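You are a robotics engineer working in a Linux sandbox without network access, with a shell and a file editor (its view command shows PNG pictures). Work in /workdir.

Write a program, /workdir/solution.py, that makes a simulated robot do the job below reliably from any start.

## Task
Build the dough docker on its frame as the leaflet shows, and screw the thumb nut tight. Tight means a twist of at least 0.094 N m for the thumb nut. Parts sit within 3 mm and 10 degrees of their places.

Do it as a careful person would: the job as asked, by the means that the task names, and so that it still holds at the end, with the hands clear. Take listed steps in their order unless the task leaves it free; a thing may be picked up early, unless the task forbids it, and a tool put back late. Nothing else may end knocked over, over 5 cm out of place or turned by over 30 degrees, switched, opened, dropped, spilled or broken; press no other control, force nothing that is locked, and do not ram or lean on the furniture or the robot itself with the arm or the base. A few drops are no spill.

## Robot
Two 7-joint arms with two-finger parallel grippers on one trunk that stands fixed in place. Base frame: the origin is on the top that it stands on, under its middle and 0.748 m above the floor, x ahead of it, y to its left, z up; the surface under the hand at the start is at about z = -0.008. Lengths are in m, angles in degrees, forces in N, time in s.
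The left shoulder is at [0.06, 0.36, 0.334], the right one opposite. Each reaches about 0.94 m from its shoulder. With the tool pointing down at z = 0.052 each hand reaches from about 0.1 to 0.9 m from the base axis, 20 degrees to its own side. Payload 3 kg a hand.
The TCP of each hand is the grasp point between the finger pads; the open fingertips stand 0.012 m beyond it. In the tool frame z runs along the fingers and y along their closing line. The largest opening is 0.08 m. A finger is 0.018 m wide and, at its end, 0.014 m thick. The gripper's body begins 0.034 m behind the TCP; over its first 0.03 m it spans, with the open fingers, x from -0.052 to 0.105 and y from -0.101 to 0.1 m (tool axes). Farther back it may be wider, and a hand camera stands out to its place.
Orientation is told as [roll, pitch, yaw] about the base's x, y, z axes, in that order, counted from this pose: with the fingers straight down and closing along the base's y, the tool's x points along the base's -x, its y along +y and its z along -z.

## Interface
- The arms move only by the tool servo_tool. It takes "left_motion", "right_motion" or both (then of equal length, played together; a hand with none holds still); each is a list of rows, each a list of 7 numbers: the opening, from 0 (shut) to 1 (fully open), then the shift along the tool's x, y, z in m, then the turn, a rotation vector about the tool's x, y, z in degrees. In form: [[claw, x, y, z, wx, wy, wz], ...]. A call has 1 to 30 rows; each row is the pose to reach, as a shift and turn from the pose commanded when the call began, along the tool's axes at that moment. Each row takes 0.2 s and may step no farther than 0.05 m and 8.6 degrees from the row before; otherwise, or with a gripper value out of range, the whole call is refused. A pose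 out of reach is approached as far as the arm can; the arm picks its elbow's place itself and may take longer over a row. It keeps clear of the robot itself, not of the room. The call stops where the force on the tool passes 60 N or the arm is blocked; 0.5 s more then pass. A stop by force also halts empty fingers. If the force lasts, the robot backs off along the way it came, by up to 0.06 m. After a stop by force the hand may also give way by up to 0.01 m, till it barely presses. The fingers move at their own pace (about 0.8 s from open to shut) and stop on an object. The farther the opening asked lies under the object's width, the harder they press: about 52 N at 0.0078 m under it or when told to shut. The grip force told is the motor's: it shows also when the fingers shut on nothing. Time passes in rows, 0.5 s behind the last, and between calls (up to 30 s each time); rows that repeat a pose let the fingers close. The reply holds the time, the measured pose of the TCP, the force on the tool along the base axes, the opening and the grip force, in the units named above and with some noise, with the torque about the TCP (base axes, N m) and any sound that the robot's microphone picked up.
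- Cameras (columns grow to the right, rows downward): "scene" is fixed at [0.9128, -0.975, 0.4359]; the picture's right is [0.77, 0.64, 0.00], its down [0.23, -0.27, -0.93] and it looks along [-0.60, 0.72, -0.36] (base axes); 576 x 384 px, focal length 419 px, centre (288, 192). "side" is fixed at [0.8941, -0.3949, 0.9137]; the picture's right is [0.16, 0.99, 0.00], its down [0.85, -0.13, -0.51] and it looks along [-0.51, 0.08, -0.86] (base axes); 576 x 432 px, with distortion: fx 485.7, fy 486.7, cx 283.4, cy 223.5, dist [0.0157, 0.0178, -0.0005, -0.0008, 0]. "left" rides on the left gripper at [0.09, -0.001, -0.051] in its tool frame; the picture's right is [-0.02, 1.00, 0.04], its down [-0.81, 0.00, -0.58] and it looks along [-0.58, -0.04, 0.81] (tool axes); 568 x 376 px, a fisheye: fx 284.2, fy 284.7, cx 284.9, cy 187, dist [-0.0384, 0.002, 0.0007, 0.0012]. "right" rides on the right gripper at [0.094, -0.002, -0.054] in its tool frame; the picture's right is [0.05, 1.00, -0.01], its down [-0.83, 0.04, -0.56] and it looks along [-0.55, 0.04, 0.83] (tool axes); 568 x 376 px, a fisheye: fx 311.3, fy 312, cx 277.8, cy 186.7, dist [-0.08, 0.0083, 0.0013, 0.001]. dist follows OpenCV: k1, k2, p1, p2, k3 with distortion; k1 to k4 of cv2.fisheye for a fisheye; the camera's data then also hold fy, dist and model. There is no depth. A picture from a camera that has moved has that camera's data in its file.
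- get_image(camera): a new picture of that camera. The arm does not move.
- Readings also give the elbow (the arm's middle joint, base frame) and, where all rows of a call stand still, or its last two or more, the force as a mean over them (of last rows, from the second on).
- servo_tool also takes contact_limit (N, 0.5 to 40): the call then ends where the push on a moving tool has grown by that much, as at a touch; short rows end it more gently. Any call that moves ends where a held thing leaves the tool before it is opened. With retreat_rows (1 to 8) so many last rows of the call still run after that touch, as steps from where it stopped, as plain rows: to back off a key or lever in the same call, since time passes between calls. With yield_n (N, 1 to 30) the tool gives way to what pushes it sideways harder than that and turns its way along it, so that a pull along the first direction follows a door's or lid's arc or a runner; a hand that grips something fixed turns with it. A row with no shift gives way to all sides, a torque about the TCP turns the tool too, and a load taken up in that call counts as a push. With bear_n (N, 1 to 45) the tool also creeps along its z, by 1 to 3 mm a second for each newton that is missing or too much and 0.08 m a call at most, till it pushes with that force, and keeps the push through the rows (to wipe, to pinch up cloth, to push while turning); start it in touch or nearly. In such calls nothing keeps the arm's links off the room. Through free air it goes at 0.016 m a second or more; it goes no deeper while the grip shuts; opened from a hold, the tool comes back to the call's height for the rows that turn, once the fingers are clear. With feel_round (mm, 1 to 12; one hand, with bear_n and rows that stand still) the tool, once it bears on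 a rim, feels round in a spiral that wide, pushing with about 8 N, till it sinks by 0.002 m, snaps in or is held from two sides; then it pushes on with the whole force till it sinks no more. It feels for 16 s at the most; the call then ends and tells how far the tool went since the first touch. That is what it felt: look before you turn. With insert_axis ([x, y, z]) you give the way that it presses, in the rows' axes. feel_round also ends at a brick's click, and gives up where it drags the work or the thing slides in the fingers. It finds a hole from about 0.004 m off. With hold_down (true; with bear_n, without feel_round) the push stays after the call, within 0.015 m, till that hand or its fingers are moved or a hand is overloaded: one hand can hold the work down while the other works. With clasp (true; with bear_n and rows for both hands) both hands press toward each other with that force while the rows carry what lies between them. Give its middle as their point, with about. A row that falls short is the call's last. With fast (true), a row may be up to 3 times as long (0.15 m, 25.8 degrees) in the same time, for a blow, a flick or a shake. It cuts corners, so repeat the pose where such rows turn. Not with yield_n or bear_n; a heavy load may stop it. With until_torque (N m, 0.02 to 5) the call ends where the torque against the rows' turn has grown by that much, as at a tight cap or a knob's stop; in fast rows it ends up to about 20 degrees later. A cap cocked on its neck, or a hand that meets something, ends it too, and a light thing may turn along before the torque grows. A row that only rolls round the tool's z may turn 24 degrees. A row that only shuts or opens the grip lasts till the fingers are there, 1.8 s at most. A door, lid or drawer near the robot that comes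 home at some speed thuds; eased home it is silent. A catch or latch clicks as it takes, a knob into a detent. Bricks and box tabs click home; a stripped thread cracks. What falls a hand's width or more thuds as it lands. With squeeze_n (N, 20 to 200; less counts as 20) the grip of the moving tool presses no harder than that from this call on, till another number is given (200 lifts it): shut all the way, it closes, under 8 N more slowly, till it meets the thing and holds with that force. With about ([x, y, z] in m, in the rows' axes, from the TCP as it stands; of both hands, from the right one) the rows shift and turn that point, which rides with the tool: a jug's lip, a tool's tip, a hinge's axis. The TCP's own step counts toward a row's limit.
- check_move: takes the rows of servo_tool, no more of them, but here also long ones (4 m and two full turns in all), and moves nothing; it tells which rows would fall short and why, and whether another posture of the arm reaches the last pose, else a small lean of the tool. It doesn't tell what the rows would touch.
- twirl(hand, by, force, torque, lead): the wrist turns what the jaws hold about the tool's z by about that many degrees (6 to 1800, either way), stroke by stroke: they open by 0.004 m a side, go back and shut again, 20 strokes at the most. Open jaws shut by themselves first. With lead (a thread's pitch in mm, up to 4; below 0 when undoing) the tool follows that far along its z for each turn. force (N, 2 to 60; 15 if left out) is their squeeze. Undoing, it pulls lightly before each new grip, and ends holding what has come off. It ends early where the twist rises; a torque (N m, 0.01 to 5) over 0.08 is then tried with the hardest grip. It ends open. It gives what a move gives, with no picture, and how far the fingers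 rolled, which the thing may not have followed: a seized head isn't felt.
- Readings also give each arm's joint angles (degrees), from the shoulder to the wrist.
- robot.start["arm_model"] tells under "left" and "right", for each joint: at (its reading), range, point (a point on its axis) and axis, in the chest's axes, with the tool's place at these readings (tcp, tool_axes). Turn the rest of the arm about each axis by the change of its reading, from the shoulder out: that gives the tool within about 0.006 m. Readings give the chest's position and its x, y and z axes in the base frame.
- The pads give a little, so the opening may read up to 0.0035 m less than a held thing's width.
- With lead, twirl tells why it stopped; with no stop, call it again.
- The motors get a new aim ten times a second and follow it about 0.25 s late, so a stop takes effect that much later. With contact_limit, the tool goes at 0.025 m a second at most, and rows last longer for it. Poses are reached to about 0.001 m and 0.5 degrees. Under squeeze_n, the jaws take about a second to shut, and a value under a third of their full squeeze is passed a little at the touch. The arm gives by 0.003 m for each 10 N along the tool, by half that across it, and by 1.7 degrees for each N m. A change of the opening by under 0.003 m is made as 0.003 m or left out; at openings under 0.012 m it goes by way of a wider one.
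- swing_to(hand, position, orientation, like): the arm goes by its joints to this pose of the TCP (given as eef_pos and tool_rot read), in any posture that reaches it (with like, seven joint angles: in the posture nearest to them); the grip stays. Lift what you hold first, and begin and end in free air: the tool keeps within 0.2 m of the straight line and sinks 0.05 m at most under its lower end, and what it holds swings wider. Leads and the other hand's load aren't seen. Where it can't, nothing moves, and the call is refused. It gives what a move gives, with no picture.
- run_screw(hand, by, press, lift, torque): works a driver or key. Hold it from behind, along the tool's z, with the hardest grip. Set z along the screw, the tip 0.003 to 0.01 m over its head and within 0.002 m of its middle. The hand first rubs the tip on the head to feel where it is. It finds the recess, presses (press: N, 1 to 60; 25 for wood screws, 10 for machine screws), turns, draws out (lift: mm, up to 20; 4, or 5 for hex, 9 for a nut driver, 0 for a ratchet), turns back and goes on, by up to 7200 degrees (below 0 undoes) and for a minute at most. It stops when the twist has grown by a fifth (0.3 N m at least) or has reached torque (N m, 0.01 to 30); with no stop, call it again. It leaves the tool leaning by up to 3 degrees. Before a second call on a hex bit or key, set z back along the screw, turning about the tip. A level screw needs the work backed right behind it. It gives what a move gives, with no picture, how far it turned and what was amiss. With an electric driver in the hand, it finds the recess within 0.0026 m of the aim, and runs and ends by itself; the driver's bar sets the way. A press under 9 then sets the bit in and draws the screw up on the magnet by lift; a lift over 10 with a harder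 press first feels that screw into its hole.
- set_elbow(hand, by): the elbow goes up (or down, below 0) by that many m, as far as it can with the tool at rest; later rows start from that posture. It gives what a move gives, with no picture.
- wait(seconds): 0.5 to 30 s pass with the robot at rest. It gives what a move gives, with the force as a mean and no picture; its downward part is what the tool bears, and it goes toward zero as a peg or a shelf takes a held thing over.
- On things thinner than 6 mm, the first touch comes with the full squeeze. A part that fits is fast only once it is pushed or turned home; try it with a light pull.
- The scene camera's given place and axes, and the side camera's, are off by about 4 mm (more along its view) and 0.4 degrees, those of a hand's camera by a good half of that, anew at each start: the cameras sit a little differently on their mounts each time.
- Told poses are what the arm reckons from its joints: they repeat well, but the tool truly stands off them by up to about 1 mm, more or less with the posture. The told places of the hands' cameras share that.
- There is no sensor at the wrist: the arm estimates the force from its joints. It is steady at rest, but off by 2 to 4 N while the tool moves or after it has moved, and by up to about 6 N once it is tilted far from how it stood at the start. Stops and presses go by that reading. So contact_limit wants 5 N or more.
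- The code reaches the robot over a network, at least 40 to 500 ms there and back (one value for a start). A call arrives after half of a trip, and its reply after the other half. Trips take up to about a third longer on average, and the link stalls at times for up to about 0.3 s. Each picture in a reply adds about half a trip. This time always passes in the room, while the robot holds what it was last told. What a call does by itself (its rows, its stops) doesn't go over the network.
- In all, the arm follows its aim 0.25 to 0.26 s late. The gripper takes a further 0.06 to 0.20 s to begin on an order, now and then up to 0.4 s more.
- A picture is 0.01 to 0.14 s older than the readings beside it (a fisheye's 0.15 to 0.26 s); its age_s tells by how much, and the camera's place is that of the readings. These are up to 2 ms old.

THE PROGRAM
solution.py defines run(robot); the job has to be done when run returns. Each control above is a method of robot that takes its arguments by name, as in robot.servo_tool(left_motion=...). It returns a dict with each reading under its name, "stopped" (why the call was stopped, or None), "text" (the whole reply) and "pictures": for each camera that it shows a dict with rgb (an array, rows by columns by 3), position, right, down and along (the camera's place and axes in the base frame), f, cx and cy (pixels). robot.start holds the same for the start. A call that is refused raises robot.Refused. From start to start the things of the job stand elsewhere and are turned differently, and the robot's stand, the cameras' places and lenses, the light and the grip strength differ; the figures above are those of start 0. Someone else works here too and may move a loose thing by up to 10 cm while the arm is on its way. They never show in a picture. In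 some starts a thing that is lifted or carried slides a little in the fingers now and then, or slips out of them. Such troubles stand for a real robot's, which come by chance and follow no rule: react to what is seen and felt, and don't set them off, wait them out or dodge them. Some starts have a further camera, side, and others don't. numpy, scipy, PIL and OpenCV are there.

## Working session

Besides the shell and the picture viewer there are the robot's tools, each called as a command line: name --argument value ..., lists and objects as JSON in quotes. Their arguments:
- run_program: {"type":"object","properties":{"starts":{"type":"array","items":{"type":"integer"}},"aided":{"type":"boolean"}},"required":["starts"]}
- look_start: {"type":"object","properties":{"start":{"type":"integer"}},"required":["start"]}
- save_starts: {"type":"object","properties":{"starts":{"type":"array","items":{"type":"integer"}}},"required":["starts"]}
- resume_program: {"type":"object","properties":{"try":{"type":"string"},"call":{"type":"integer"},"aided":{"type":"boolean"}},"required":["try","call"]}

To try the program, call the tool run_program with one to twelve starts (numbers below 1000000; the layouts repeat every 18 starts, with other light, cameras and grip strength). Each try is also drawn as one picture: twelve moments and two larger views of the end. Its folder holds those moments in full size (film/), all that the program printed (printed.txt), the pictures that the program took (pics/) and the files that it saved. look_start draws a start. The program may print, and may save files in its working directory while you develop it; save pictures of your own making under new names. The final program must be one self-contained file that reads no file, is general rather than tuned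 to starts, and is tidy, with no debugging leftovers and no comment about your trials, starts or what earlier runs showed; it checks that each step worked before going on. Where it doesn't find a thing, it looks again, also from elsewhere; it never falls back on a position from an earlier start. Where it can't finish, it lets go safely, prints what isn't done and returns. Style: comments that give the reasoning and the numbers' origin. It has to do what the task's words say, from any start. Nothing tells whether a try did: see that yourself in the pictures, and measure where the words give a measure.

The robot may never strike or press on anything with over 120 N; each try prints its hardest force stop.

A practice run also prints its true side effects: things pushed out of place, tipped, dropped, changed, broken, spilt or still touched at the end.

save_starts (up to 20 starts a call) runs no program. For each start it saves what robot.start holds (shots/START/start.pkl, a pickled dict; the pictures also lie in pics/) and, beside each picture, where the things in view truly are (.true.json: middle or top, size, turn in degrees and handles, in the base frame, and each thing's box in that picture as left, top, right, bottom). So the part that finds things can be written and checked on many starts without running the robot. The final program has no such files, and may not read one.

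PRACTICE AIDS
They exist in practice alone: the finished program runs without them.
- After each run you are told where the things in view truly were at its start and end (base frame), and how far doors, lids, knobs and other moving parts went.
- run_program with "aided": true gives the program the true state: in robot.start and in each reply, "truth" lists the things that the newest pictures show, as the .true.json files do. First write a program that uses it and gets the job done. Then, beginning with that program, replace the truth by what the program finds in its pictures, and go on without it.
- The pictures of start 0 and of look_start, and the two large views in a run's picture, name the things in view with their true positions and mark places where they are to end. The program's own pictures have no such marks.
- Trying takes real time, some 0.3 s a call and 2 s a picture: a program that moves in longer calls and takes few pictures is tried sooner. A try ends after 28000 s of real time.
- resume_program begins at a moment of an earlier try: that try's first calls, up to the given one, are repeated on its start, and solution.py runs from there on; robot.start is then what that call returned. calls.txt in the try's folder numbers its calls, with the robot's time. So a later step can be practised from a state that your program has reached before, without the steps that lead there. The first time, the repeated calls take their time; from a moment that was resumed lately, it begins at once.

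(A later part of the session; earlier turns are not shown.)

View /workdir/view/scene0.png

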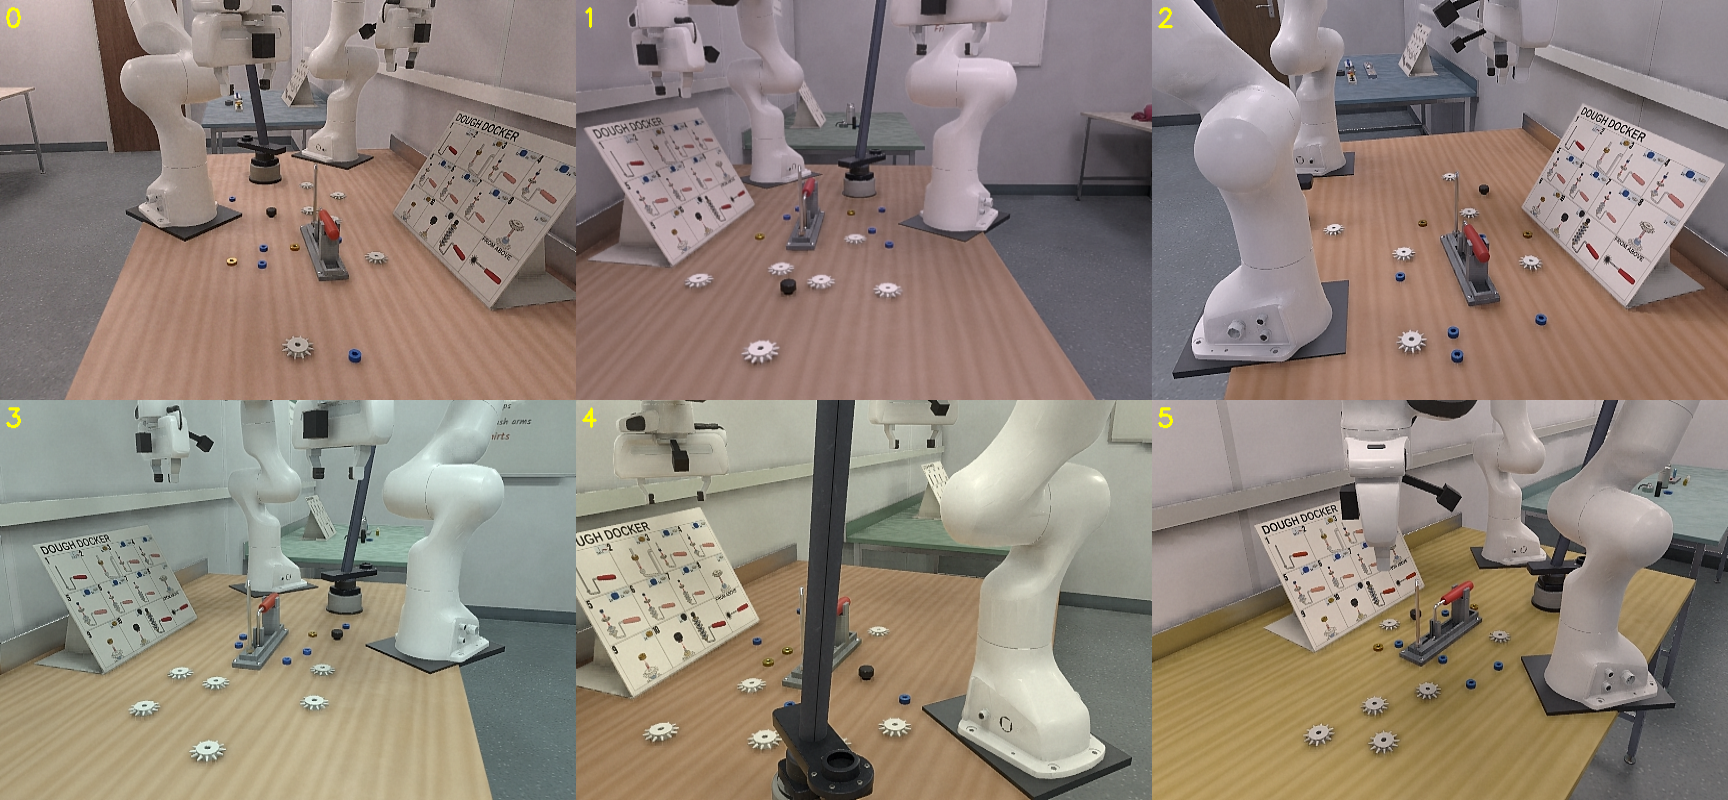

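View /workdir/view/scene1.png

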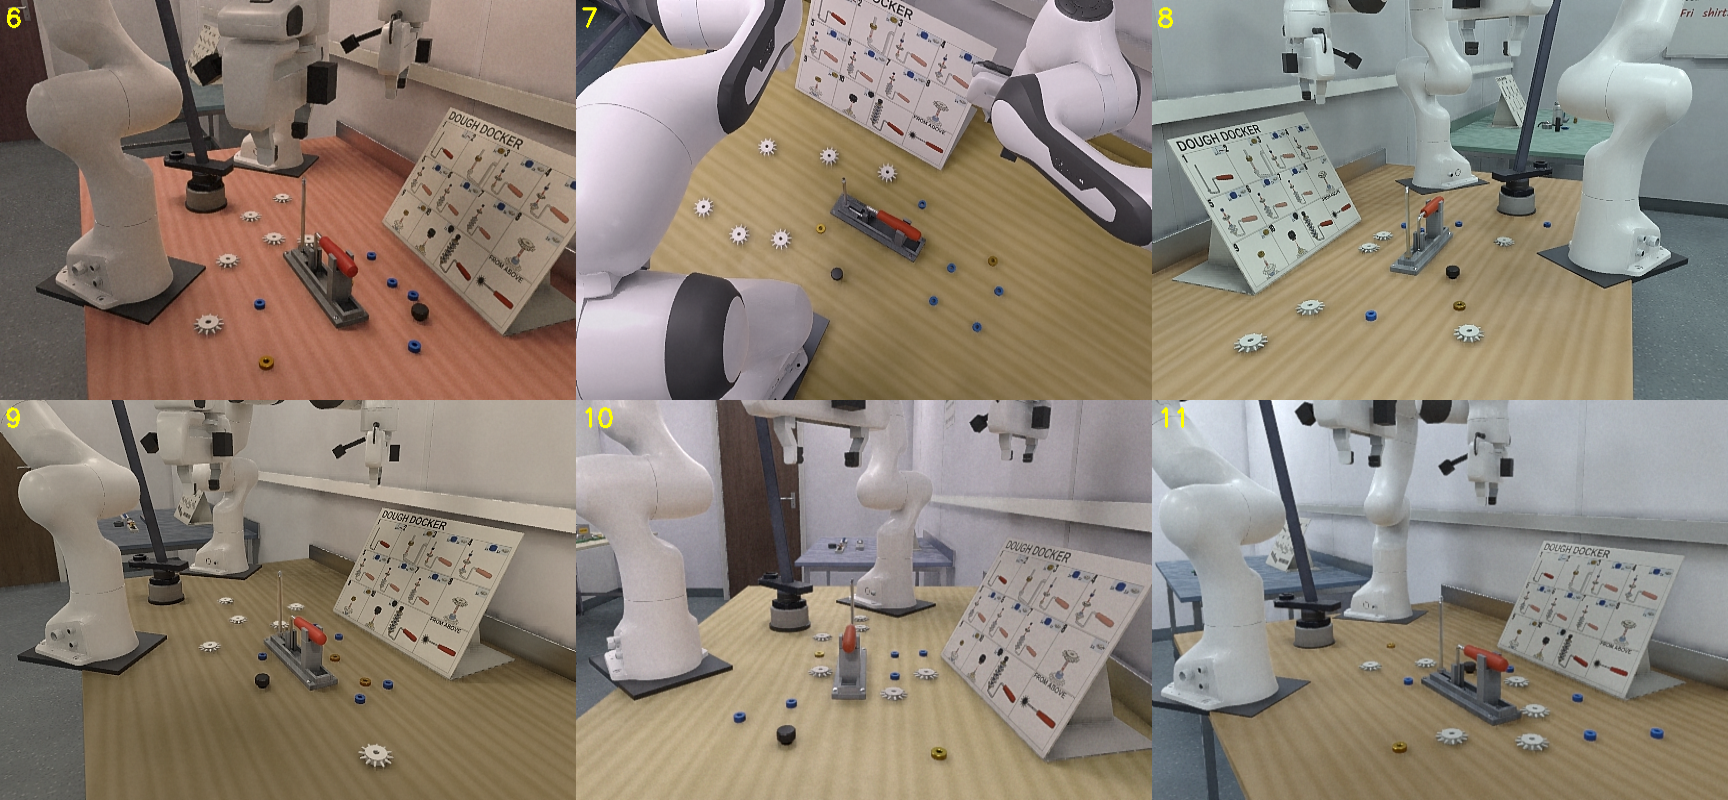

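View /workdir/view/scene2.png

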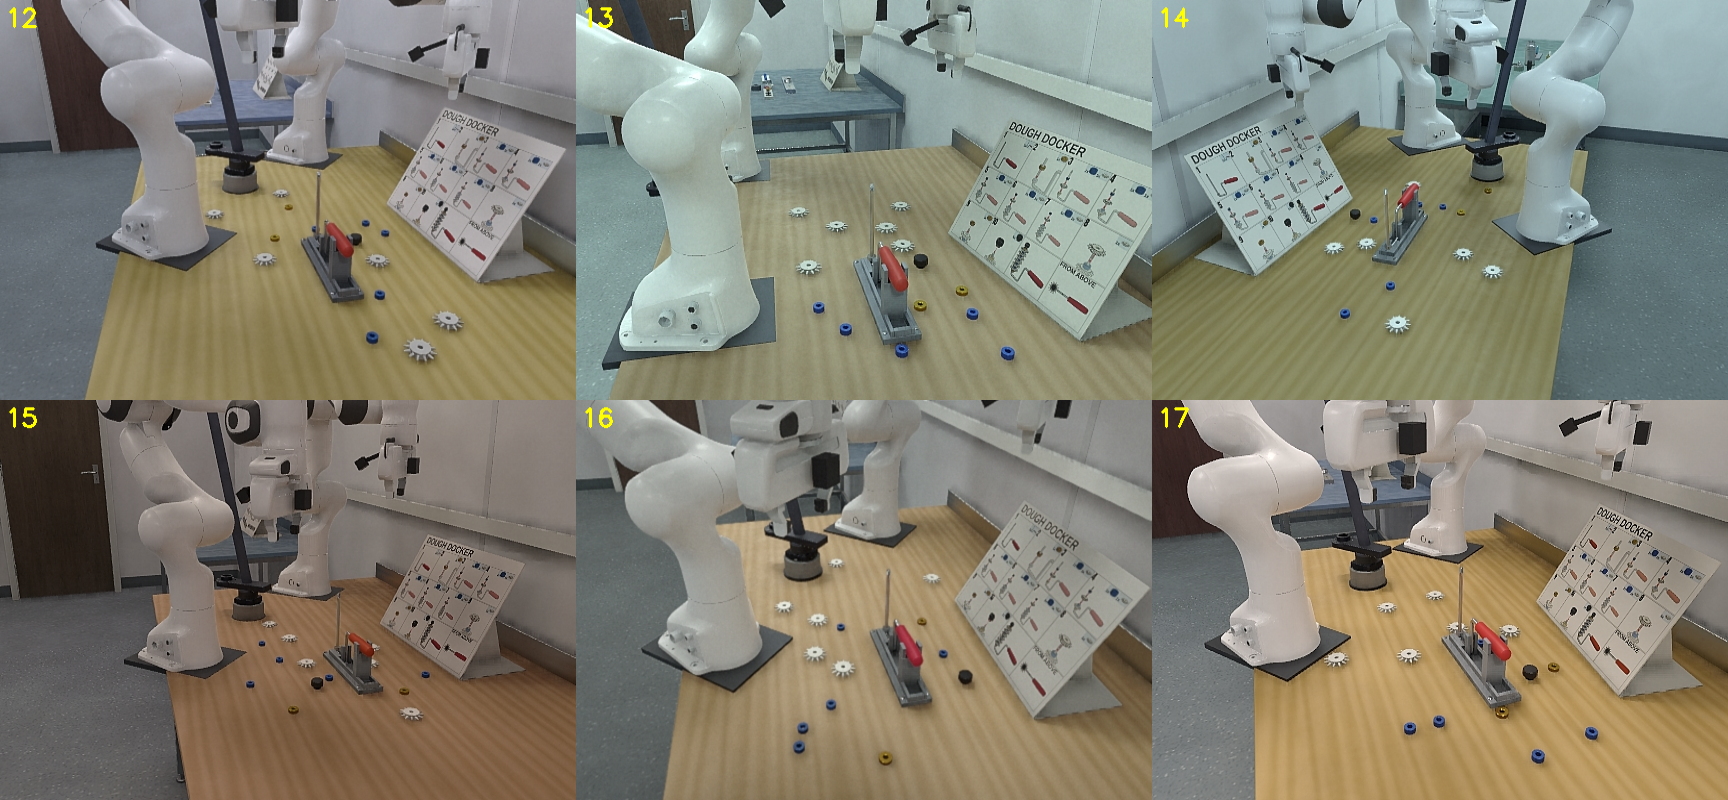

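```bash
cd /workdir; cat > dev/base.py <<'E'
import numpy as np, cv2, pickle
from scipy.spatial.transform import Rotation as Rot
R0 = np.diag([-1.0, 1.0, -1.0])
def rpy2R(rpy): return Rot.from_euler('xyz', rpy, degrees=True).as_matrix() @ R0
def R2rpy(R): return Rot.from_matrix(R @ R0.T).as_euler('xyz', degrees=True)
class Arm:
    def __init__(s, robot, side):
        s.r=robot; s.side=side
        s.p=np.array(robot.start[side+'_eef_pos'],float); s.R=rpy2R(robot.start[side+'_tool_rot']); s.claw=robot.start[side+'_grip_width']/0.08
        s.last=robot.start
    def move(s,p=None,R=None,claw=None,v=0.04,hold=0,**kw):
        p=s.p if p is None else np.array(p,float); R=s.R if R is None else R
        if claw is not None: s.claw=claw
        rv=Rot.from_matrix(s.R.T@R).as_rotvec(degrees=True); d=s.R.T@(p-s.p)
        n=int(max(1,np.ceil(np.linalg.norm(d)/v),np.ceil(np.linalg.norm(rv)/8)))
        rows=[[float(s.claw)]+list(map(float,d*k/n))+list(map(float,rv*k/n)) for k in range(1,n+1)]
        rows+=[rows[-1]]*hold
        o=s.r.servo_tool(**{s.side+'_motion':rows},**kw)
        s.p=p; s.R=R; s.last=o
        print(s.side,'->',p.round(4),R2rpy(R).round(1),'got',o[s.side+'_eef_pos'],o[s.side+'_tool_rot'],'F',o[s.side+'_force'],'T',o[s.side+'_ft_torque'],'w',o[s.side+'_grip_width'],o[s.side+'_finger_force'],'stop',o['stopped'],'t',o['t'],list(o['pictures']))
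        if o['stopped']:
            s.p=np.array(o[s.side+'_eef_pos']); s.R=rpy2R(o[s.side+'_tool_rot'])
        return o
E
cat dev/base.py > solution.py; cat >> solution.py <<'E'
def run(robot):
    print(dir(robot))
    L=Arm(robot,'left'); Rr=Arm(robot,'right')
    print(robot.start.get('truth'))
    shots=[]
    def snap(c):
        o=robot.get_image(camera=c); shots.append(o['pictures'][c]); return o
    c=np.array([0.687,-0.055]); u=np.array([np.cos(np.radians(-40)),np.sin(np.radians(-40))]); n=np.array([-u[1],u[0]])
    Rr.move([0.3,-0.6,0.35])
    for z,back in ((0.24,0.07),(0.17,0.11),(0.10,0.14)):
        for a in ((-0.15,-0.05,0.05,0.15) if z!=0.17 else (0.15,0.05,-0.05,-0.15)):
            q=c+a*u-back*n
            o=L.move([q[0],q[1],z+0.03],rpy2R([0,-5,50]))
            o=snap('left')
    print(o['text'])
    pickle.dump(shots,open('shots.pkl','wb'))
E
```

```text
(no output)
```

run_program --starts '[0]' --aided true

```text
start 0: the program ran to its end; ended at 20 s after 25 calls; force stops 0; side effects: none; picture: runs/002_start0/film.png
truly, at the start (base frame, m): end bush middle [0.317, -0.448, -0.004], turned 95.0 degrees; spiked disc middle [0.587, -0.561, -0.003], turned 28.0 degrees; spacer middle [0.435, -0.219, -0.003], turned 34.0 degrees; spiked disc middle [0.279, 0.019, -0.003], turned -107.0 degrees; spacer middle [0.056, -0.202, -0.003], turned -129.0 degrees; spiked disc middle [0.154, 0.028, -0.003], turned -106.0 degrees; spacer middle [0.375, -0.415, -0.003], turned 46.0 degrees; spiked disc middle [0.546, -0.235, -0.003], turned -8.0 degrees; spacer middle [0.329, -0.361, -0.003], turned -158.0 degrees; spiked disc middle [0.364, -0.137, -0.003], turned 54.0 degrees; spacer middle [0.665, -0.52, -0.003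], turned -127.0 degrees; spiked disc middle [0.281, -0.126, -0.003], turned -72.0 degrees; end bush middle [0.379, -0.311, -0.004], turned -104.0 degrees; thumb nut middle [0.217, -0.211, 0.002], turned -175.0 degrees; docker frame middle [0.438, -0.287, 0.083], turned -43.0 degrees; leaflet middle [0.687, -0.055, 0.125], turned -40.0 degrees
truly, at the end (base frame, m): end bush middle [0.317, -0.448, -0.004], turned 95.0 degrees; spiked disc middle [0.587, -0.561, -0.003], turned 28.0 degrees; spacer middle [0.435, -0.219, -0.003], turned 34.0 degrees; spiked disc middle [0.279, 0.019, -0.003], turned -107.0 degrees; spacer middle [0.056, -0.202, -0.003], turned -129.0 degrees; spiked disc middle [0.154, 0.028, -0.003], turned -106.0 degrees; spacer middle [0.375, -0.415, -0.003], turned 46.0 degrees; spiked disc middle [0.546, -0.235, -0.003], turned -8.0 degrees; spacer middle [0.329, -0.361, -0.003], turned -158.0 degrees; spiked disc middle [0.364, -0.137, -0.003], turned 54.0 degrees; spacer middle [0.665, -0.52, -0.003], turned -127.0 degrees; spiked disc middle [0.281, -0.126, -0.003], turned -72.0 degrees; end bush middle [0.379, -0.311, -0.004], turned -104.0 degrees; thumb nut middle [0.217, -0.211, 0.002], turned -175.0 degrees; leaflet middle [0.687, -0.055, 0.125], turned -40.0 degrees; docker frame middle [0.438, -0.287, 0.083], turned -43.0 degrees
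': 0, 'foot_top_z': [-0.008, 0.013]}, {'name': 'docker frame', 'centre': [0.438, -0.287, 0.083], 'size': [0.205, 0.025, 0.162], 'yaw': -43.0, 'tilt': 0, 'foot_top_z': [0.002, 0.164]}, {'name': 'leaflet', 'centre': [0.687, -0.055, 0.125], 'size': [0.423, 0.194, 0.267], 'yaw': -40.0, 'tilt': 0, 'foot_top_z': [-0.008, 0.259]}]
right -> [ 0.3  -0.6   0.35] [0. 0. 0.] got [0.2991, -0.6, 0.3498] [0.2, -0.1, 0.0] F [-0.6, 2.0, -0.1] T [-0.1, -0.08, -0.13] w 0.08 0.1 stop None t 1.6 []
left -> [ 0.5271 -0.0122  0.27  ] [ 0. -5. 50.] got [0.5269, -0.0123, 0.27] [0.0, -5.0, 50.2] F [-0.7, 0.2, 1.2] T [0.07, 0.12, 0.15] w 0.08 0.0 stop None t 3.6 []
left -> [ 0.6037 -0.0765  0.27  ] [ 0. -5. 50.] got [0.6037, -0.0765, 0.2696] [0.2, -5.0, 50.1] F [-1.6, 0.2, -1.4] T [-0.05, 0.08, -0.03] w 0.08 0.0 stop None t 5.0 []
left -> [ 0.6803 -0.1408  0.27  ] [ 0. -5. 50.] got [0.6774, -0.1379, 0.2703] [0.0, -5.0, 50.1] F [-0.2, 1.5, 0.4] T [-0.23, 0.14, 0.1] w 0.08 0.0 stop None t 6.7 []
left -> [ 0.7569 -0.205   0.27  ] [ 0. -5. 50.] got [0.6777, -0.1385, 0.2702] [-0.2, -5.0, 50.1] F [0.6, 1.3, 1.3] T [-0.22, 0.22, -0.05] w 0.08 0.0 stop None t 7.7 []
left -> [ 0.7312 -0.2357  0.2   ] [ 0. -5. 50.] got [0.6524, -0.1689, 0.1994] [0.1, -5.0, 50.0] F [-0.6, 0.1, -1.4] T [0.15, -0.03, -0.08] w 0.08 0.1 stop None t 9.2 []
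left -> [ 0.6546 -0.1714  0.2   ] [ 0. -5. 50.] got [0.5758, -0.1046, 0.2003] [-0.1, -5.0, 50.1] F [-0.1, -0.3, -0.9] T [0.13, 0.07, -0.09] w 0.08 0.1 stop None t 10.9 []
left -> [ 0.578  -0.1071  0.2   ] [ 0. -5. 50.] got [0.4988, -0.0409, 0.1993] [-0.1, -5.0, 50.1] F [1.3, -0.9, 1.4] T [0.04, 0.23, 0.18] w 0.08 0.1 stop None t 12.5 []
left -> [ 0.5014 -0.0428  0.2   ] [ 0. -5. 50.] got [0.4227, 0.024, 0.199] [-0.2, -5.0, 50.1] F [-0.3, 0.2, -0.3] T [0.08, 0.19, -0.09] w 0.08 0.1 stop None t 13.9 []
left -> [ 0.4821 -0.0658  0.13  ] [ 0. -5. 50.] got [0.4033, 0.0, 0.1293] [-0.2, -5.1, 50.1] F [-0.4, 0.6, 0.8] T [-0.02, 0.15, 0.07] w 0.08 0.1 stop None t 15.1 []
left -> [ 0.5587 -0.1301  0.13  ] [ 0. -5. 50.] got [0.4797, -0.064, 0.129] [0.1, -5.0, 50.1] F [-2.8, 0.1, -2.6] T [0.1, -0.3, -0.08] w 0.08 0.1 stop None t 16.5 []
left -> [ 0.6353 -0.1944  0.13  ] [ 0. -5. 50.] got [0.5563, -0.1277, 0.1294] [0.1, -5.0, 50.0] F [-1.8, -1.6, 0.5] T [0.16, 0.08, 0.07] w 0.08 0.0 stop None t 17.9 []
left -> [ 0.7119 -0.2587  0.13  ] [ 0. -5. 50.] got [0.6331, -0.1921, 0.1295] [0.0, -5.0, 50.1] F [-1.1, 0.6, -2.5] T [0.09, -0.05, -0.22] w 0.08 0.1 stop None t 19.5 []
taken
```

```bash
cd /workdir; ls runs/*; ls runs/002_start0/pics; head -c 1200 runs/002_start0/printed.txt; cat runs/002_start0/calls.txt | cut -c1-200 | head; cat > dev/cam.py <<'E'
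import numpy as np, cv2
def project(pic,P):
    P=np.asarray(P,float); d=P-np.asarray(pic['position'])
    x=d@np.asarray(pic['right']); y=d@np.asarray(pic['down']); z=d@np.asarray(pic['along'])
    fx=pic['f']; fy=pic.get('fy',fx); m=pic.get('model')
    if m=='fisheye':
        r=np.hypot(x,y); th=np.arctan2(r,z); k=pic['dist']; t2=th*th
        td=th*(1+t2*(k[0]+t2*(k[1]+t2*(k[2]+t2*k[3])))); s=td/np.maximum(r,1e-12); a,b=x*s,y*s
    else:
        a,b=x/z,y/z
        if m=='radial':
            k1,k2,p1,p2,k3=pic['dist']; r2=a*a+b*b; g=1+r2*(k1+r2*(k2+r2*k3))
            a,b=a*g+2*p1*a*b+p2*(r2+2*a*a), b*g+p1*(r2+2*b*b)+2*p2*a*b
    return np.stack([fx*a+pic['cx'],fy*b+pic['cy']],-1)
E
python3 - <<'E'
import pickle,cv2,numpy as np
s=pickle.load(open('runs/002_start0/shots.pkl','rb'))
ims=[cv2.rotate(p['rgb'][:,:,::-1],cv2.ROTATE_180) for p in s]
cv2.imwrite('view/a.png',np.vstack([np.hstack(ims[i:i+3]) for i in range(0,12,3)]))
E
```

```text
calls.txt
film
film.png
pics
printed.txt
shots.pkl
solution.py
000_left.json
000_left.png
000_right.json
000_right.png
000_scene.json
000_scene.png
000_side.json
000_side.png
003_left.json
003_left.png
006_left.json
006_left.png
008_left.json
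008_left.png
010_left.json
010_left.png
012_left.json
012_left.png
015_left.json
015_left.png
017_left.json
017_left.png
019_left.json
019_left.png
021_left.json
021_left.png
024_left.json
024_left.png
026_left.json
026_left.png
028_left.json
028_left.png
['Refused', '__class__', '__copy__', '__deepcopy__', '__delattr__', '__dict__', '__dir__', '__doc__', '__eq__', '__firstlineno__', '__format__', '__ge__', '__getattr__', '__getattribute__', '__getstate__', '__gt__', '__hash__', '__init__', '__init_subclass__', '__le__', '__lt__', '__module__', '__ne__', '__new__', '__reduce__', '__reduce_ex__', '__repr__', '__setattr__', '__sizeof__', '__static_attributes__', '__str__', '__subclasshook__', '__weakref__', '_answer', '_n', 'start']
[{'name': 'end bush', 'centre': [0.317, -0.448, -0.004], 'size': [0.022, 0.021, 0.008], 'yaw': 95.0, 'tilt': 0, 'foot_top_z': [-0.008, -0.001]}, {'name': 'spiked disc', 'centre': [0.587, -0.561, -0.003], 'size': [0.051, 0.051, 0.011], 'yaw': 28.0, 'tilt': 0, 'foot_top_z': [-0.008, 0.002]}, {'name': 'spacer', 'centre': [0.435, -0.219, -0.003], 'size': [0.019, 0.018, 0.01], 'yaw': 34.0, 'tilt': 0, 'foot_top_z': [-0.008, 0.001]}, {'name': 'spiked disc', 'centre': [0.279, 0.019, -0.003], 'size': [0.051, 0.051, 0.011], 'yaw': -107.0, 'tilt': 0, 'foot_top_z': [-0.008, 0.002]}, {'name': 'spacer', 'centre': [0.056, -0.202, -0.003], 'size': [0.019, 0.018, 0.01], 'yaw': -129.0, 'tilt': 0, 'foot_top_z': [-0.008, 0.001 1.6 s servo_tool
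2 3.6 s servo_tool
3 3.8 s get_image
4 5.0 s servo_tool
5 5.2 s get_image
6 6.7 s servo_tool
7 6.8 s get_image
8 7.7 s servo_tool
9 7.9 s get_image
10 9.2 s servo_tool
```

View /workdir/view/a.png

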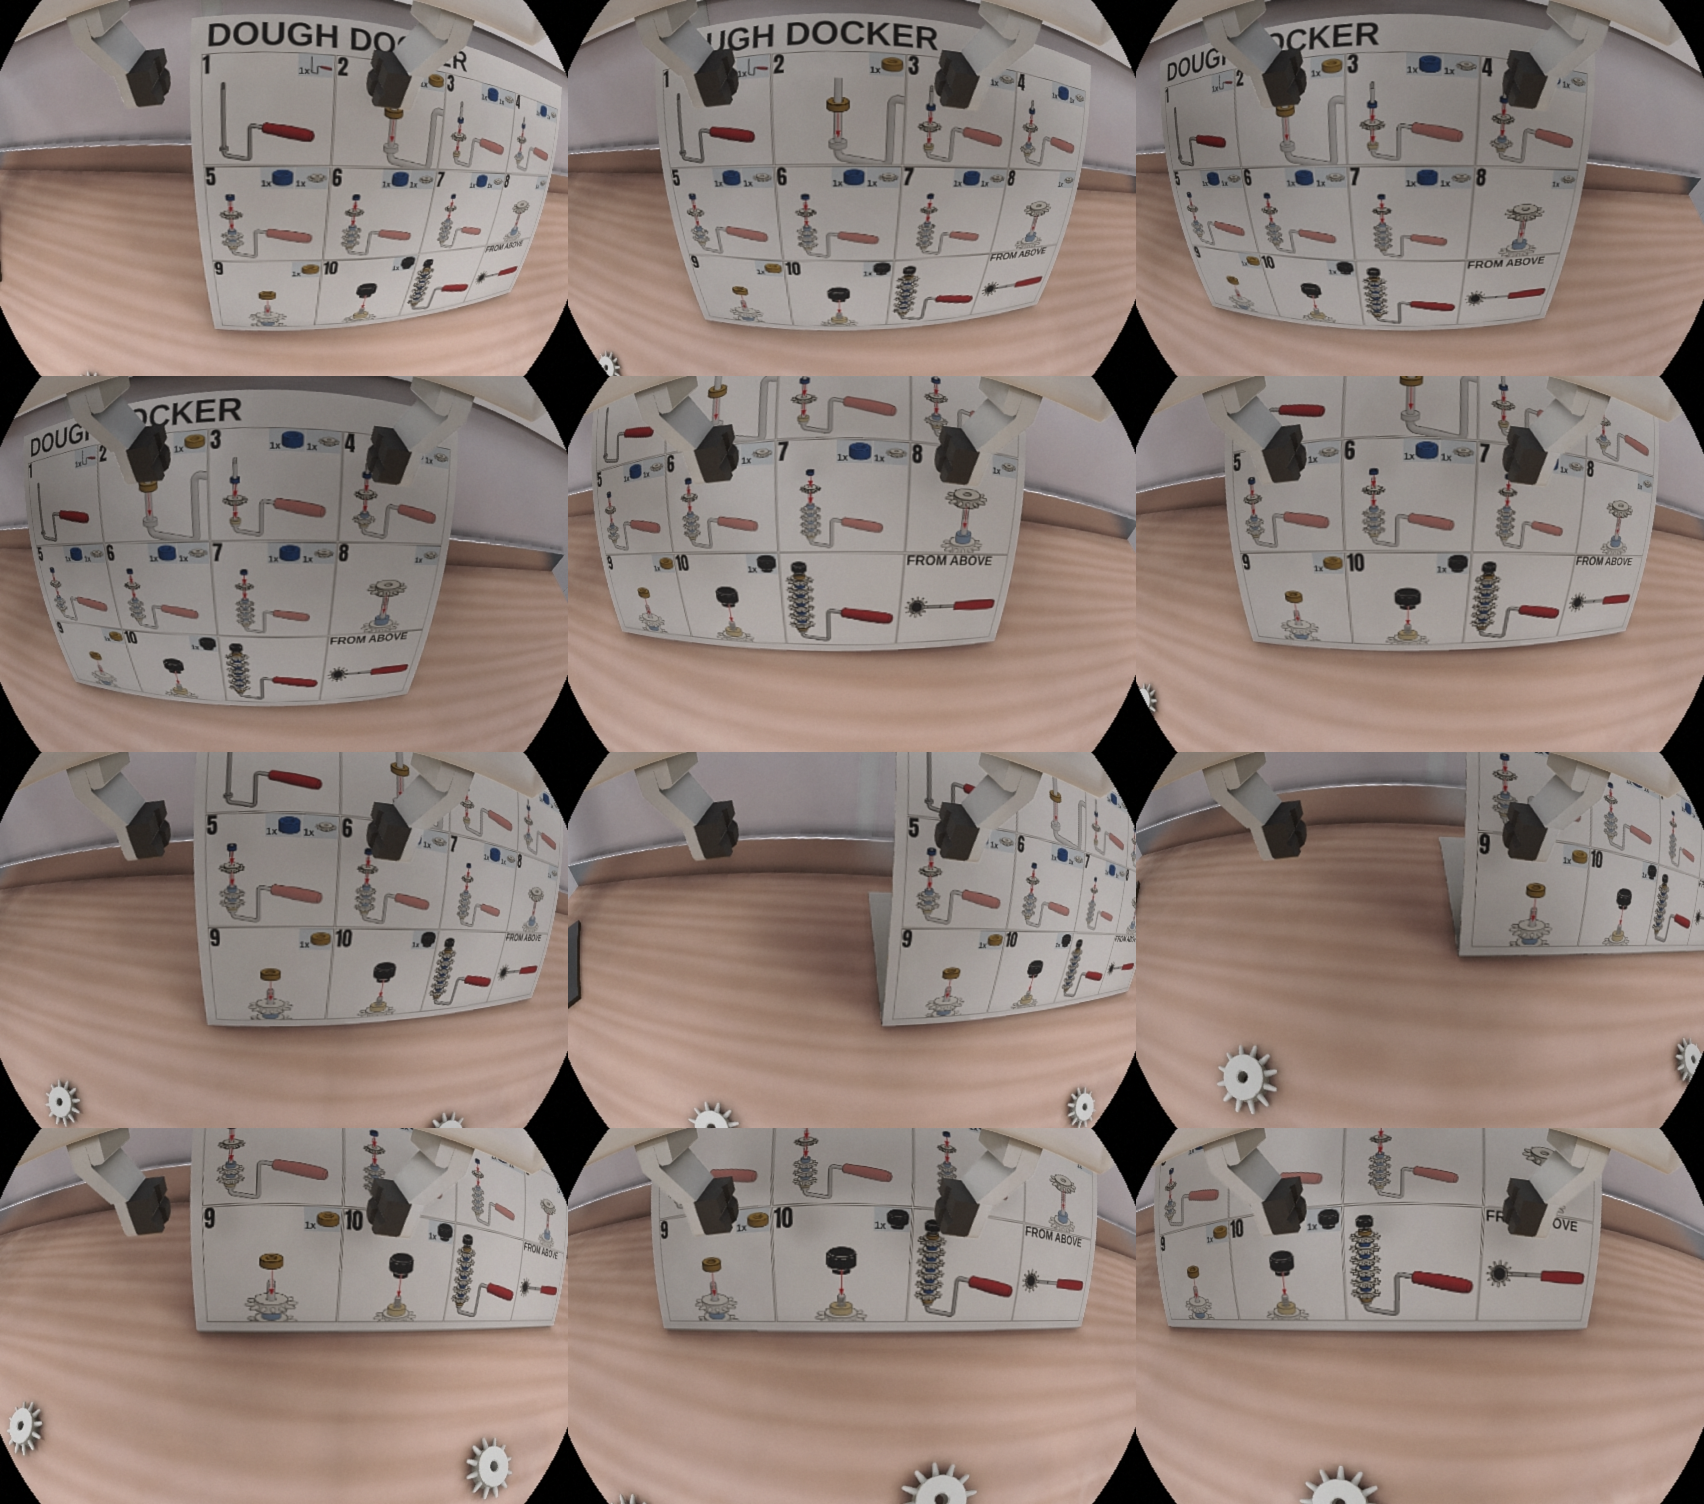

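save_starts --starts '[18,19,20,21,22,23,24,25,26,27,28,29,30,31,32,33,34,35,36,37]'

```text
shots/18: start.pkl, pics/000_scene.true.json, pics/000_right.true.json, pics/000_left.true.json, pics/000_side.true.json
shots/19: start.pkl, pics/000_scene.true.json, pics/000_right.true.json, pics/000_left.true.json, pics/000_side.true.json
shots/20: start.pkl, pics/000_scene.true.json, pics/000_right.true.json, pics/000_left.true.json, pics/000_side.true.json
shots/21: start.pkl, pics/000_scene.true.json, pics/000_right.true.json, pics/000_left.true.json, pics/000_side.true.json
shots/22: start.pkl, pics/000_scene.true.json, pics/000_right.true.json, pics/000_left.true.json, pics/000_side.true.json
shots/23: start.pkl, pics/000_scene.true.json, pics/000_right.true.json, pics/000_left.true.json, pics/000_side.true.json
shots/24: start.pkl, pics/000_scene.true.json, pics/000_right.true.json, pics/000_left.true.json, pics/000_side.true.json
shots/25: start.pkl, pics/000_scene.true.json, pics/000_right.true.json, pics/000_left.true.json, pics/000_side.true.json
shots/26: start.pkl, pics/000_scene.true.json, pics/000_right.true.json, pics/000_left.true.json, pics/000_side.true.json
shots/27: start.pkl, pics/000_scene.true.json, pics/000_right.true.json, pics/000_left.true.json, pics/000_side.true.json
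shots/28: start.pkl, pics/000_scene.true.json, pics/000_right.true.json, pics/000_left.true.json, pics/000_side.true.json
shots/29: start.pkl, pics/000_scene.true.json, pics/000_right.true.json, pics/000_left.true.json, pics/000_side.true.json
shots/30: start.pkl, pics/000_scene.true.json, pics/000_right.true.json, pics/000_left.true.json, pics/000_side.true.json
shots/31: start.pkl, pics/000_scene.true.json, pics/000_right.true.json, pics/000_left.true.json, pics/000_side.true.json
shots/32: start.pkl, pics/000_scene.true.json, pics/000_right.true.json, pics/000_left.true.json, pics/000_side.true.json
shots/33: start.pkl, pics/000_scene.true.json, pics/000_right.true.json, pics/000_left.true.json, pics/000_side.true.json
shots/34: start.pkl, pics/000_scene.true.json, pics/000_right.true.json, pics/000_left.true.json, pics/000_side.true.json
shots/35: start.pkl, pics/000_scene.true.json, pics/000_right.true.json, pics/000_left.true.json, pics/000_side.true.json
shots/36: start.pkl, pics/000_scene.true.json, pics/000_right.true.json, pics/000_left.true.json, pics/000_side.true.json
shots/37: start.pkl, pics/000_scene.true.json, pics/000_right.true.json, pics/000_left.true.json, pics/000_side.true.json
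```

```bash
cd /workdir; cat > dev/truth.py <<'E'
import pickle, json, glob, os
def load(s):
    d=pickle.load(open(f'/workdir/shots/{s}/start.pkl','rb'))
    th={}
    for f in glob.glob(f'/workdir/shots/{s}/pics/*.true.json'):
        for t in json.load(open(f))['things']:
            th[(t['name'],tuple(t['centre']))]=t
    return d,list(th.values())
def starts(): return sorted(int(x) for x in os.listdir('/workdir/shots'))
E
cd dev; python3 - <<'E'
from truth import *
from collections import Counter
for s in starts()[18:]:
    d,th=load(s)
    g=lambda n:[t for t in th if t['name']==n]
    print(s,list(d['pictures']),sorted(Counter(t['name'][-5:] for t in th).items()),[(t['name'],t['tilt']) for t in th if t['tilt']],[(t['centre'],t['yaw'],t['size'][0]) for t in g('docker frame')+g('leaflet')+g('thumb nut')])
E
```

```text
18 ['scene', 'right', 'left', 'side'] [(' bush', 2), (' disc', 6), ('aflet', 1), ('b nut', 1), ('frame', 1), ('pacer', 5)] [] [([0.438, -0.287, 0.083], -43.0, 0.205), ([0.687, -0.055, 0.125], -40.0, 0.423), ([0.217, -0.211, 0.002], -175.0, 0.029)]
19 ['scene', 'right', 'left', 'side'] [(' bush', 2), (' disc', 6), ('aflet', 1), ('b nut', 1), ('frame', 1), ('pacer', 5)] [] [([0.337, 0.117, 0.091], -141.0, 0.21), ([0.525, -0.121, 0.13], -150.0, 0.419), ([0.579, 0.321, 0.008], -76.0, 0.03)]
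20 ['scene', 'right', 'left', 'side'] [(' bush', 2), (' disc', 6), ('aflet', 1), ('b nut', 1), ('frame', 1), ('pacer', 5)] [] [([0.399, -0.259, 0.088], -86.0, 0.205), ([0.715, -0.21, 0.124], -81.0, 0.403), ([0.517, 0.078, 0.007], 137.0, 0.029)]
21 ['scene', 'right', 'left', 'side'] [(' bush', 2), (' disc', 6), ('aflet', 1), ('b nut', 1), ('frame', 1), ('pacer', 5)] [] [([0.362, 0.139, 0.088], -138.0, 0.209), ([0.61, -0.101, 0.118], -141.0, 0.389), ([0.182, 0.186, 0.006], 114.0, 0.029)]
22 ['scene', 'right', 'left', 'side'] [(' bush', 2), (' disc', 6), ('aflet', 1), ('b nut', 1), ('frame', 1), ('pacer', 5)] [] [([0.41, -0.194, 0.089], -49.0, 0.214), ([0.63, 0.081, 0.126], -48.0, 0.418), ([0.306, -0.232, 0.004], -21.0, 0.03)]
23 ['scene', 'right', 'left', 'side'] [(' bush', 2), (' disc', 6), ('aflet', 1), ('b nut', 1), ('frame', 1), ('pacer', 5)] [] [([0.321, 0.148, 0.091], -133.0, 0.222), ([0.565, -0.042, 0.128], -131.0, 0.431), ([0.388, 0.046, 0.003], -55.0, 0.031)]
24 ['scene', 'right', 'left', 'side'] [(' bush', 2), (' disc', 6), ('aflet', 1), ('b nut', 1), ('frame', 1), ('pacer', 5)] [] [([0.399, -0.226, 0.09], -45.0, 0.217), ([0.658, -0.019, 0.127], -49.0, 0.423), ([0.585, -0.246, 0.005], -158.0, 0.03)]
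25 ['scene', 'right', 'left', 'side'] [(' bush', 2), (' disc', 6), ('aflet', 1), ('b nut', 1), ('frame', 1), ('pacer', 5)] [] [([0.392, 0.247, 0.08], -96.0, 0.199), ([0.715, 0.373, 0.131], -97.0, 0.441), ([0.252, 0.289, 0.001], 9.0, 0.028)]
26 ['scene', 'right', 'left', 'side'] [(' bush', 2), (' disc', 6), ('aflet', 1), ('b nut', 1), ('frame', 1), ('pacer', 5)] [] [([0.363, 0.126, 0.086], -141.0, 0.199), ([0.632, -0.068, 0.131], -139.0, 0.423), ([0.378, 0.264, 0.008], -163.0, 0.028)]
27 ['scene', 'right', 'left', 'side'] [(' bush', 2), (' disc', 6), ('aflet', 1), ('b nut', 1), ('frame', 1), ('pacer', 5)] [] [([0.5, -0.294, 0.084], -49.0, 0.21), ([0.738, -0.058, 0.129], -47.0, 0.437), ([0.457, -0.408, 0.001], -63.0, 0.03)]
28 ['scene', 'right', 'left', 'side'] [(' bush', 2), (' disc', 6), ('aflet', 1), ('b nut', 1), ('frame', 1), ('pacer', 5)] [] [([0.347, -0.112, 0.08], -47.0, 0.2), ([0.632, 0.048, 0.115], -36.0, 0.393), ([0.453, -0.346, 0.001], -22.0, 0.028)]
29 ['scene', 'right', 'left', 'side'] [(' bush', 2), (' disc', 6), ('aflet', 1), ('b nut', 1), ('frame', 1), ('pacer', 5)] [] [([0.5, -0.248, 0.093], -39.0, 0.215), ([0.688, 0.048, 0.127], -41.0, 0.41), ([0.458, -0.095, 0.008], 24.0, 0.03)]
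30 ['scene', 'right', 'left', 'side'] [(' bush', 2), (' disc', 6), ('aflet', 1), ('b nut', 1), ('frame', 1), ('pacer', 5)] [] [([0.416, -0.311, 0.089], -50.0, 0.206), ([0.627, -0.02, 0.123], -49.0, 0.397), ([0.425, -0.181, 0.008], -86.0, 0.029)]
31 ['scene', 'right', 'left', 'side'] [(' bush', 2), (' disc', 6), ('aflet', 1), ('b nut', 1), ('frame', 1), ('pacer', 5)] [] [([0.353, -0.375, 0.095], -88.0, 0.213), ([0.68, -0.336, 0.124], -78.0, 0.393), ([0.451, -0.279, 0.01], 169.0, 0.03)]
32 ['scene', 'right', 'left', 'side'] [(' bush', 2), (' disc', 6), ('aflet', 1), ('b nut', 1), ('frame', 1), ('pacer', 5)] [] [([0.406, 0.217, 0.09], -136.0, 0.211), ([0.671, 0.011, 0.128], -142.0, 0.418), ([0.478, 0.063, 0.007], -80.0, 0.03)]
33 ['scene', 'right', 'left', 'side'] [(' bush', 2), (' disc', 6), ('aflet', 1), ('b nut', 1), ('frame', 1), ('pacer', 5)] [] [([0.454, -0.261, 0.09], -46.0, 0.202), ([0.617, 0.028, 0.13], -45.0, 0.413), ([0.412, -0.371, 0.01], -19.0, 0.029)]
34 ['scene', 'right', 'left', 'side'] [(' bush', 2), (' disc', 6), ('aflet', 1), ('b nut', 1), ('frame', 1), ('pacer', 5)] [] [([0.401, -0.23, 0.083], -47.0, 0.201), ([0.616, -0.033, 0.117], -51.0, 0.392), ([0.534, -0.207, 0.004], 48.0, 0.028)]
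35 ['scene', 'right', 'left', 'side'] [(' bush', 2), (' disc', 6), ('aflet', 1), ('b nut', 1), ('frame', 1), ('pacer', 5)] [] [([0.463, -0.223, 0.09], -39.0, 0.215), ([0.664, 0.037, 0.119], -48.0, 0.396), ([0.563, -0.195, 0.005], -3.0, 0.03)]
36 ['scene', 'right', 'left', 'side'] [(' bush', 2), (' disc', 6), ('aflet', 1), ('b nut', 1), ('frame', 1), ('pacer', 5)] [] [([0.438, -0.287, 0.083], -43.0, 0.205), ([0.687, -0.055, 0.125], -40.0, 0.423), ([0.217, -0.211, 0.002], -175.0, 0.029)]
37 ['scene', 'right', 'left', 'side'] [(' bush', 2), (' disc', 6), ('aflet', 1), ('b nut', 1), ('frame', 1), ('pacer', 5)] [] [([0.337, 0.117, 0.091], -141.0, 0.21), ([0.525, -0.121, 0.13], -150.0, 0.419), ([0.579, 0.321, 0.008], -76.0, 0.03)]
```

```bash
cd /workdir; cat dev/base.py > solution.py; cat >> solution.py <<'E'
def run(robot):
    L=Arm(robot,'left'); A=Arm(robot,'right')
    shots=[]
    def snap(c='right'):
        o=robot.get_image(camera=c); p=o['pictures'][c]; p['tcp']=o['right_eef_pos']; p['rot']=o['right_tool_rot']; shots.append(p); return o
    L.move([0.35,0.35,0.4])
    for q in ((0.317,-0.448),(0.375,-0.415),(0.587,-0.561),(0.217,-0.211)):
        A.move([q[0],q[1],0.22])
        A.move([q[0],q[1],0.04],hold=1); snap()
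        A.move([q[0]+0.04,q[1],0.03],hold=1); snap()
        A.move([q[0],q[1],0.03],hold=1)
        A.move([q[0],q[1],0.008],hold=1); snap()
        A.move([q[0],q[1],0.22])
    for d,z in ((-0.05,0.2),(0.05,0.2),(0,0.18),(0,0.16)):
        A.move([0.370+d,-0.223,z],hold=1); snap()
    A.move([0.37,-0.223,0.22])
    A.move([0.37,-0.223,0.2],rpy2R([0,0,47]),hold=1); snap()
    A.move([0.40,-0.29,0.2],rpy2R([0,0,47]),hold=1); snap()
    o=robot.check_move(right_motion=[[1,-0.9,0,0,0,0,0]]); print(o)
    pickle.dump(shots,open('shots.pkl','wb'))
E
```

```text
(no output)
```

run_program --starts '[0]'

```text
start 0: the program crashed; ended at 7 s after 4 calls; force stops 1, the hardest at 74 N; side effects: none; picture: runs/004_start0/film.png
truly, at the start (base frame, m): end bush middle [0.317, -0.448, -0.004], turned 95.0 degrees; spiked disc middle [0.587, -0.561, -0.003], turned 28.0 degrees; spacer middle [0.435, -0.219, -0.003], turned 34.0 degrees; spiked disc middle [0.279, 0.019, -0.003], turned -107.0 degrees; spacer middle [0.056, -0.202, -0.003], turned -129.0 degrees; spiked disc middle [0.154, 0.028, -0.003], turned -106.0 degrees; spacer middle [0.375, -0.415, -0.003], turned 46.0 degrees; spiked disc middle [0.546, -0.235, -0.003], turned -8.0 degrees; spacer middle [0.329, -0.361, -0.003], turned -158.0 degrees; spiked disc middle [0.364, -0.137, -0.003], turned 54.0 degrees; spacer middle [0.665, -0.52, -0.003], turned -127.0 degrees; spiked disc middle [0.281, -0.126, -0.003], turned -72.0 degrees; end bush middle [0.379, -0.311, -0.004], turned -104.0 degrees; thumb nut middle [0.217, -0.211, 0.002], turned -175.0 degrees; docker frame middle [0.438, -0.287, 0.083], turned -43.0 degrees; leaflet middle [0.687, -0.055, 0.125], turned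 -40.0 degrees
truly, at the end (base frame, m): end bush middle [0.317, -0.448, -0.004], turned 95.0 degrees; spiked disc middle [0.587, -0.561, -0.003], turned 28.0 degrees; spacer middle [0.435, -0.219, -0.003], turned 34.0 degrees; spiked disc middle [0.279, 0.019, -0.003], turned -107.0 degrees; spacer middle [0.056, -0.202, -0.003], turned -129.0 degrees; spiked disc middle [0.154, 0.028, -0.003], turned -106.0 degrees; spacer middle [0.375, -0.415, -0.003], turned 46.0 degrees; spiked disc middle [0.546, -0.235, -0.003], turned -8.0 degrees; spacer middle [0.329, -0.361, -0.003], turned -158.0 degrees; spiked disc middle [0.364, -0.137, -0.003], turned 54.0 degrees; spacer middle [0.665, -0.52, -0.003], turned -127.0 degrees; spiked disc middle [0.281, -0.126, -0.003], turned -72.0 degrees; end bush middle [0.379, -0.311, -0.004], turned -104.0 degrees; thumb nut middle [0.217, -0.211, 0.002], turned -175.0 degrees; docker frame middle [0.438, -0.287, 0.083], turned -43.0 degrees
left -> [0.35 0.35 0.4 ] [0. 0. 0.] got [0.3536, 0.3329, 0.3982] [-0.5, -0.3, -0.1] F [-0.4, -0.6, 0.0] T [0.27, 0.05, 0.03] w 0.08 0.0 stop stopped in row 11 (left hand): the force on the tool passed its limit at 74 N (the readings are from after the stop); the commanded pose is now the measured one t 3.0 []
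right -> [ 0.317 -0.448  0.22 ] [0. 0. 0.] got [0.3167, -0.4477, 0.2197] [0.1, 0.0, -0.1] F [0.0, 0.2, 1.3] T [0.02, 0.08, -0.09] w 0.08 0.1 stop None t 5.2 []
right -> [ 0.317 -0.448  0.04 ] [0. 0. 0.] got [0.3164, -0.4477, 0.1655] [0.0, 0.0, 0.0] F [-0.8, -1.0, 1.0] T [0.2, -0.03, -0.12] w 0.08 0.0 stop None t 6.3 []
Traceback (most recent call last):
  File "solution.py", line 32, in run
    A.move([q[0],q[1],0.04],hold=1); snap()
                                     ~~~~^^
  File "solution.py", line 28, in snap
    o=robot.get_image(camera=c); p=o['pictures'][c]; p['tcp']=o['right_eef_pos']; p['rot']=o['right_tool_rot']; shots.append(p); return o
                                                              ~^^^^^^^^^^^^^^^^^
KeyError: 'right_eef_pos'
```

```bash
cd /workdir; cat > dev/show.py <<'E'
import pickle,cv2,numpy as np,sys,glob
def latest(): return sorted(glob.glob('/workdir/runs/*'))[-1]
def grid(ims,n,path='/workdir/view/a.png'):
    ims=list(ims)
    while len(ims)%n: ims.append(np.zeros_like(ims[0]))
    cv2.imwrite(path,np.vstack([np.hstack(ims[i:i+n]) for i in range(0,len(ims),n)]))
if __name__=='__main__':
    s=pickle.load(open(latest()+'/shots.pkl','rb'))
    a,b=int(sys.argv[1]),int(sys.argv[2])
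    grid([cv2.rotate(p['rgb'][:,:,::-1],cv2.ROTATE_180) for p in s[a:b]],3)
E
python3 dev/show.py 0 18
```

```text
Traceback (most recent call last):
  File "/workdir/dev/show.py", line 8, in <module>
    s=pickle.load(open(latest()+'/shots.pkl','rb'))
                  ~~~~^^^^^^^^^^^^^^^^^^^^^^^^^^^^
FileNotFoundError: [Errno 2] No such file or directory: '/workdir/runs/004_start0/shots.pkl'
```

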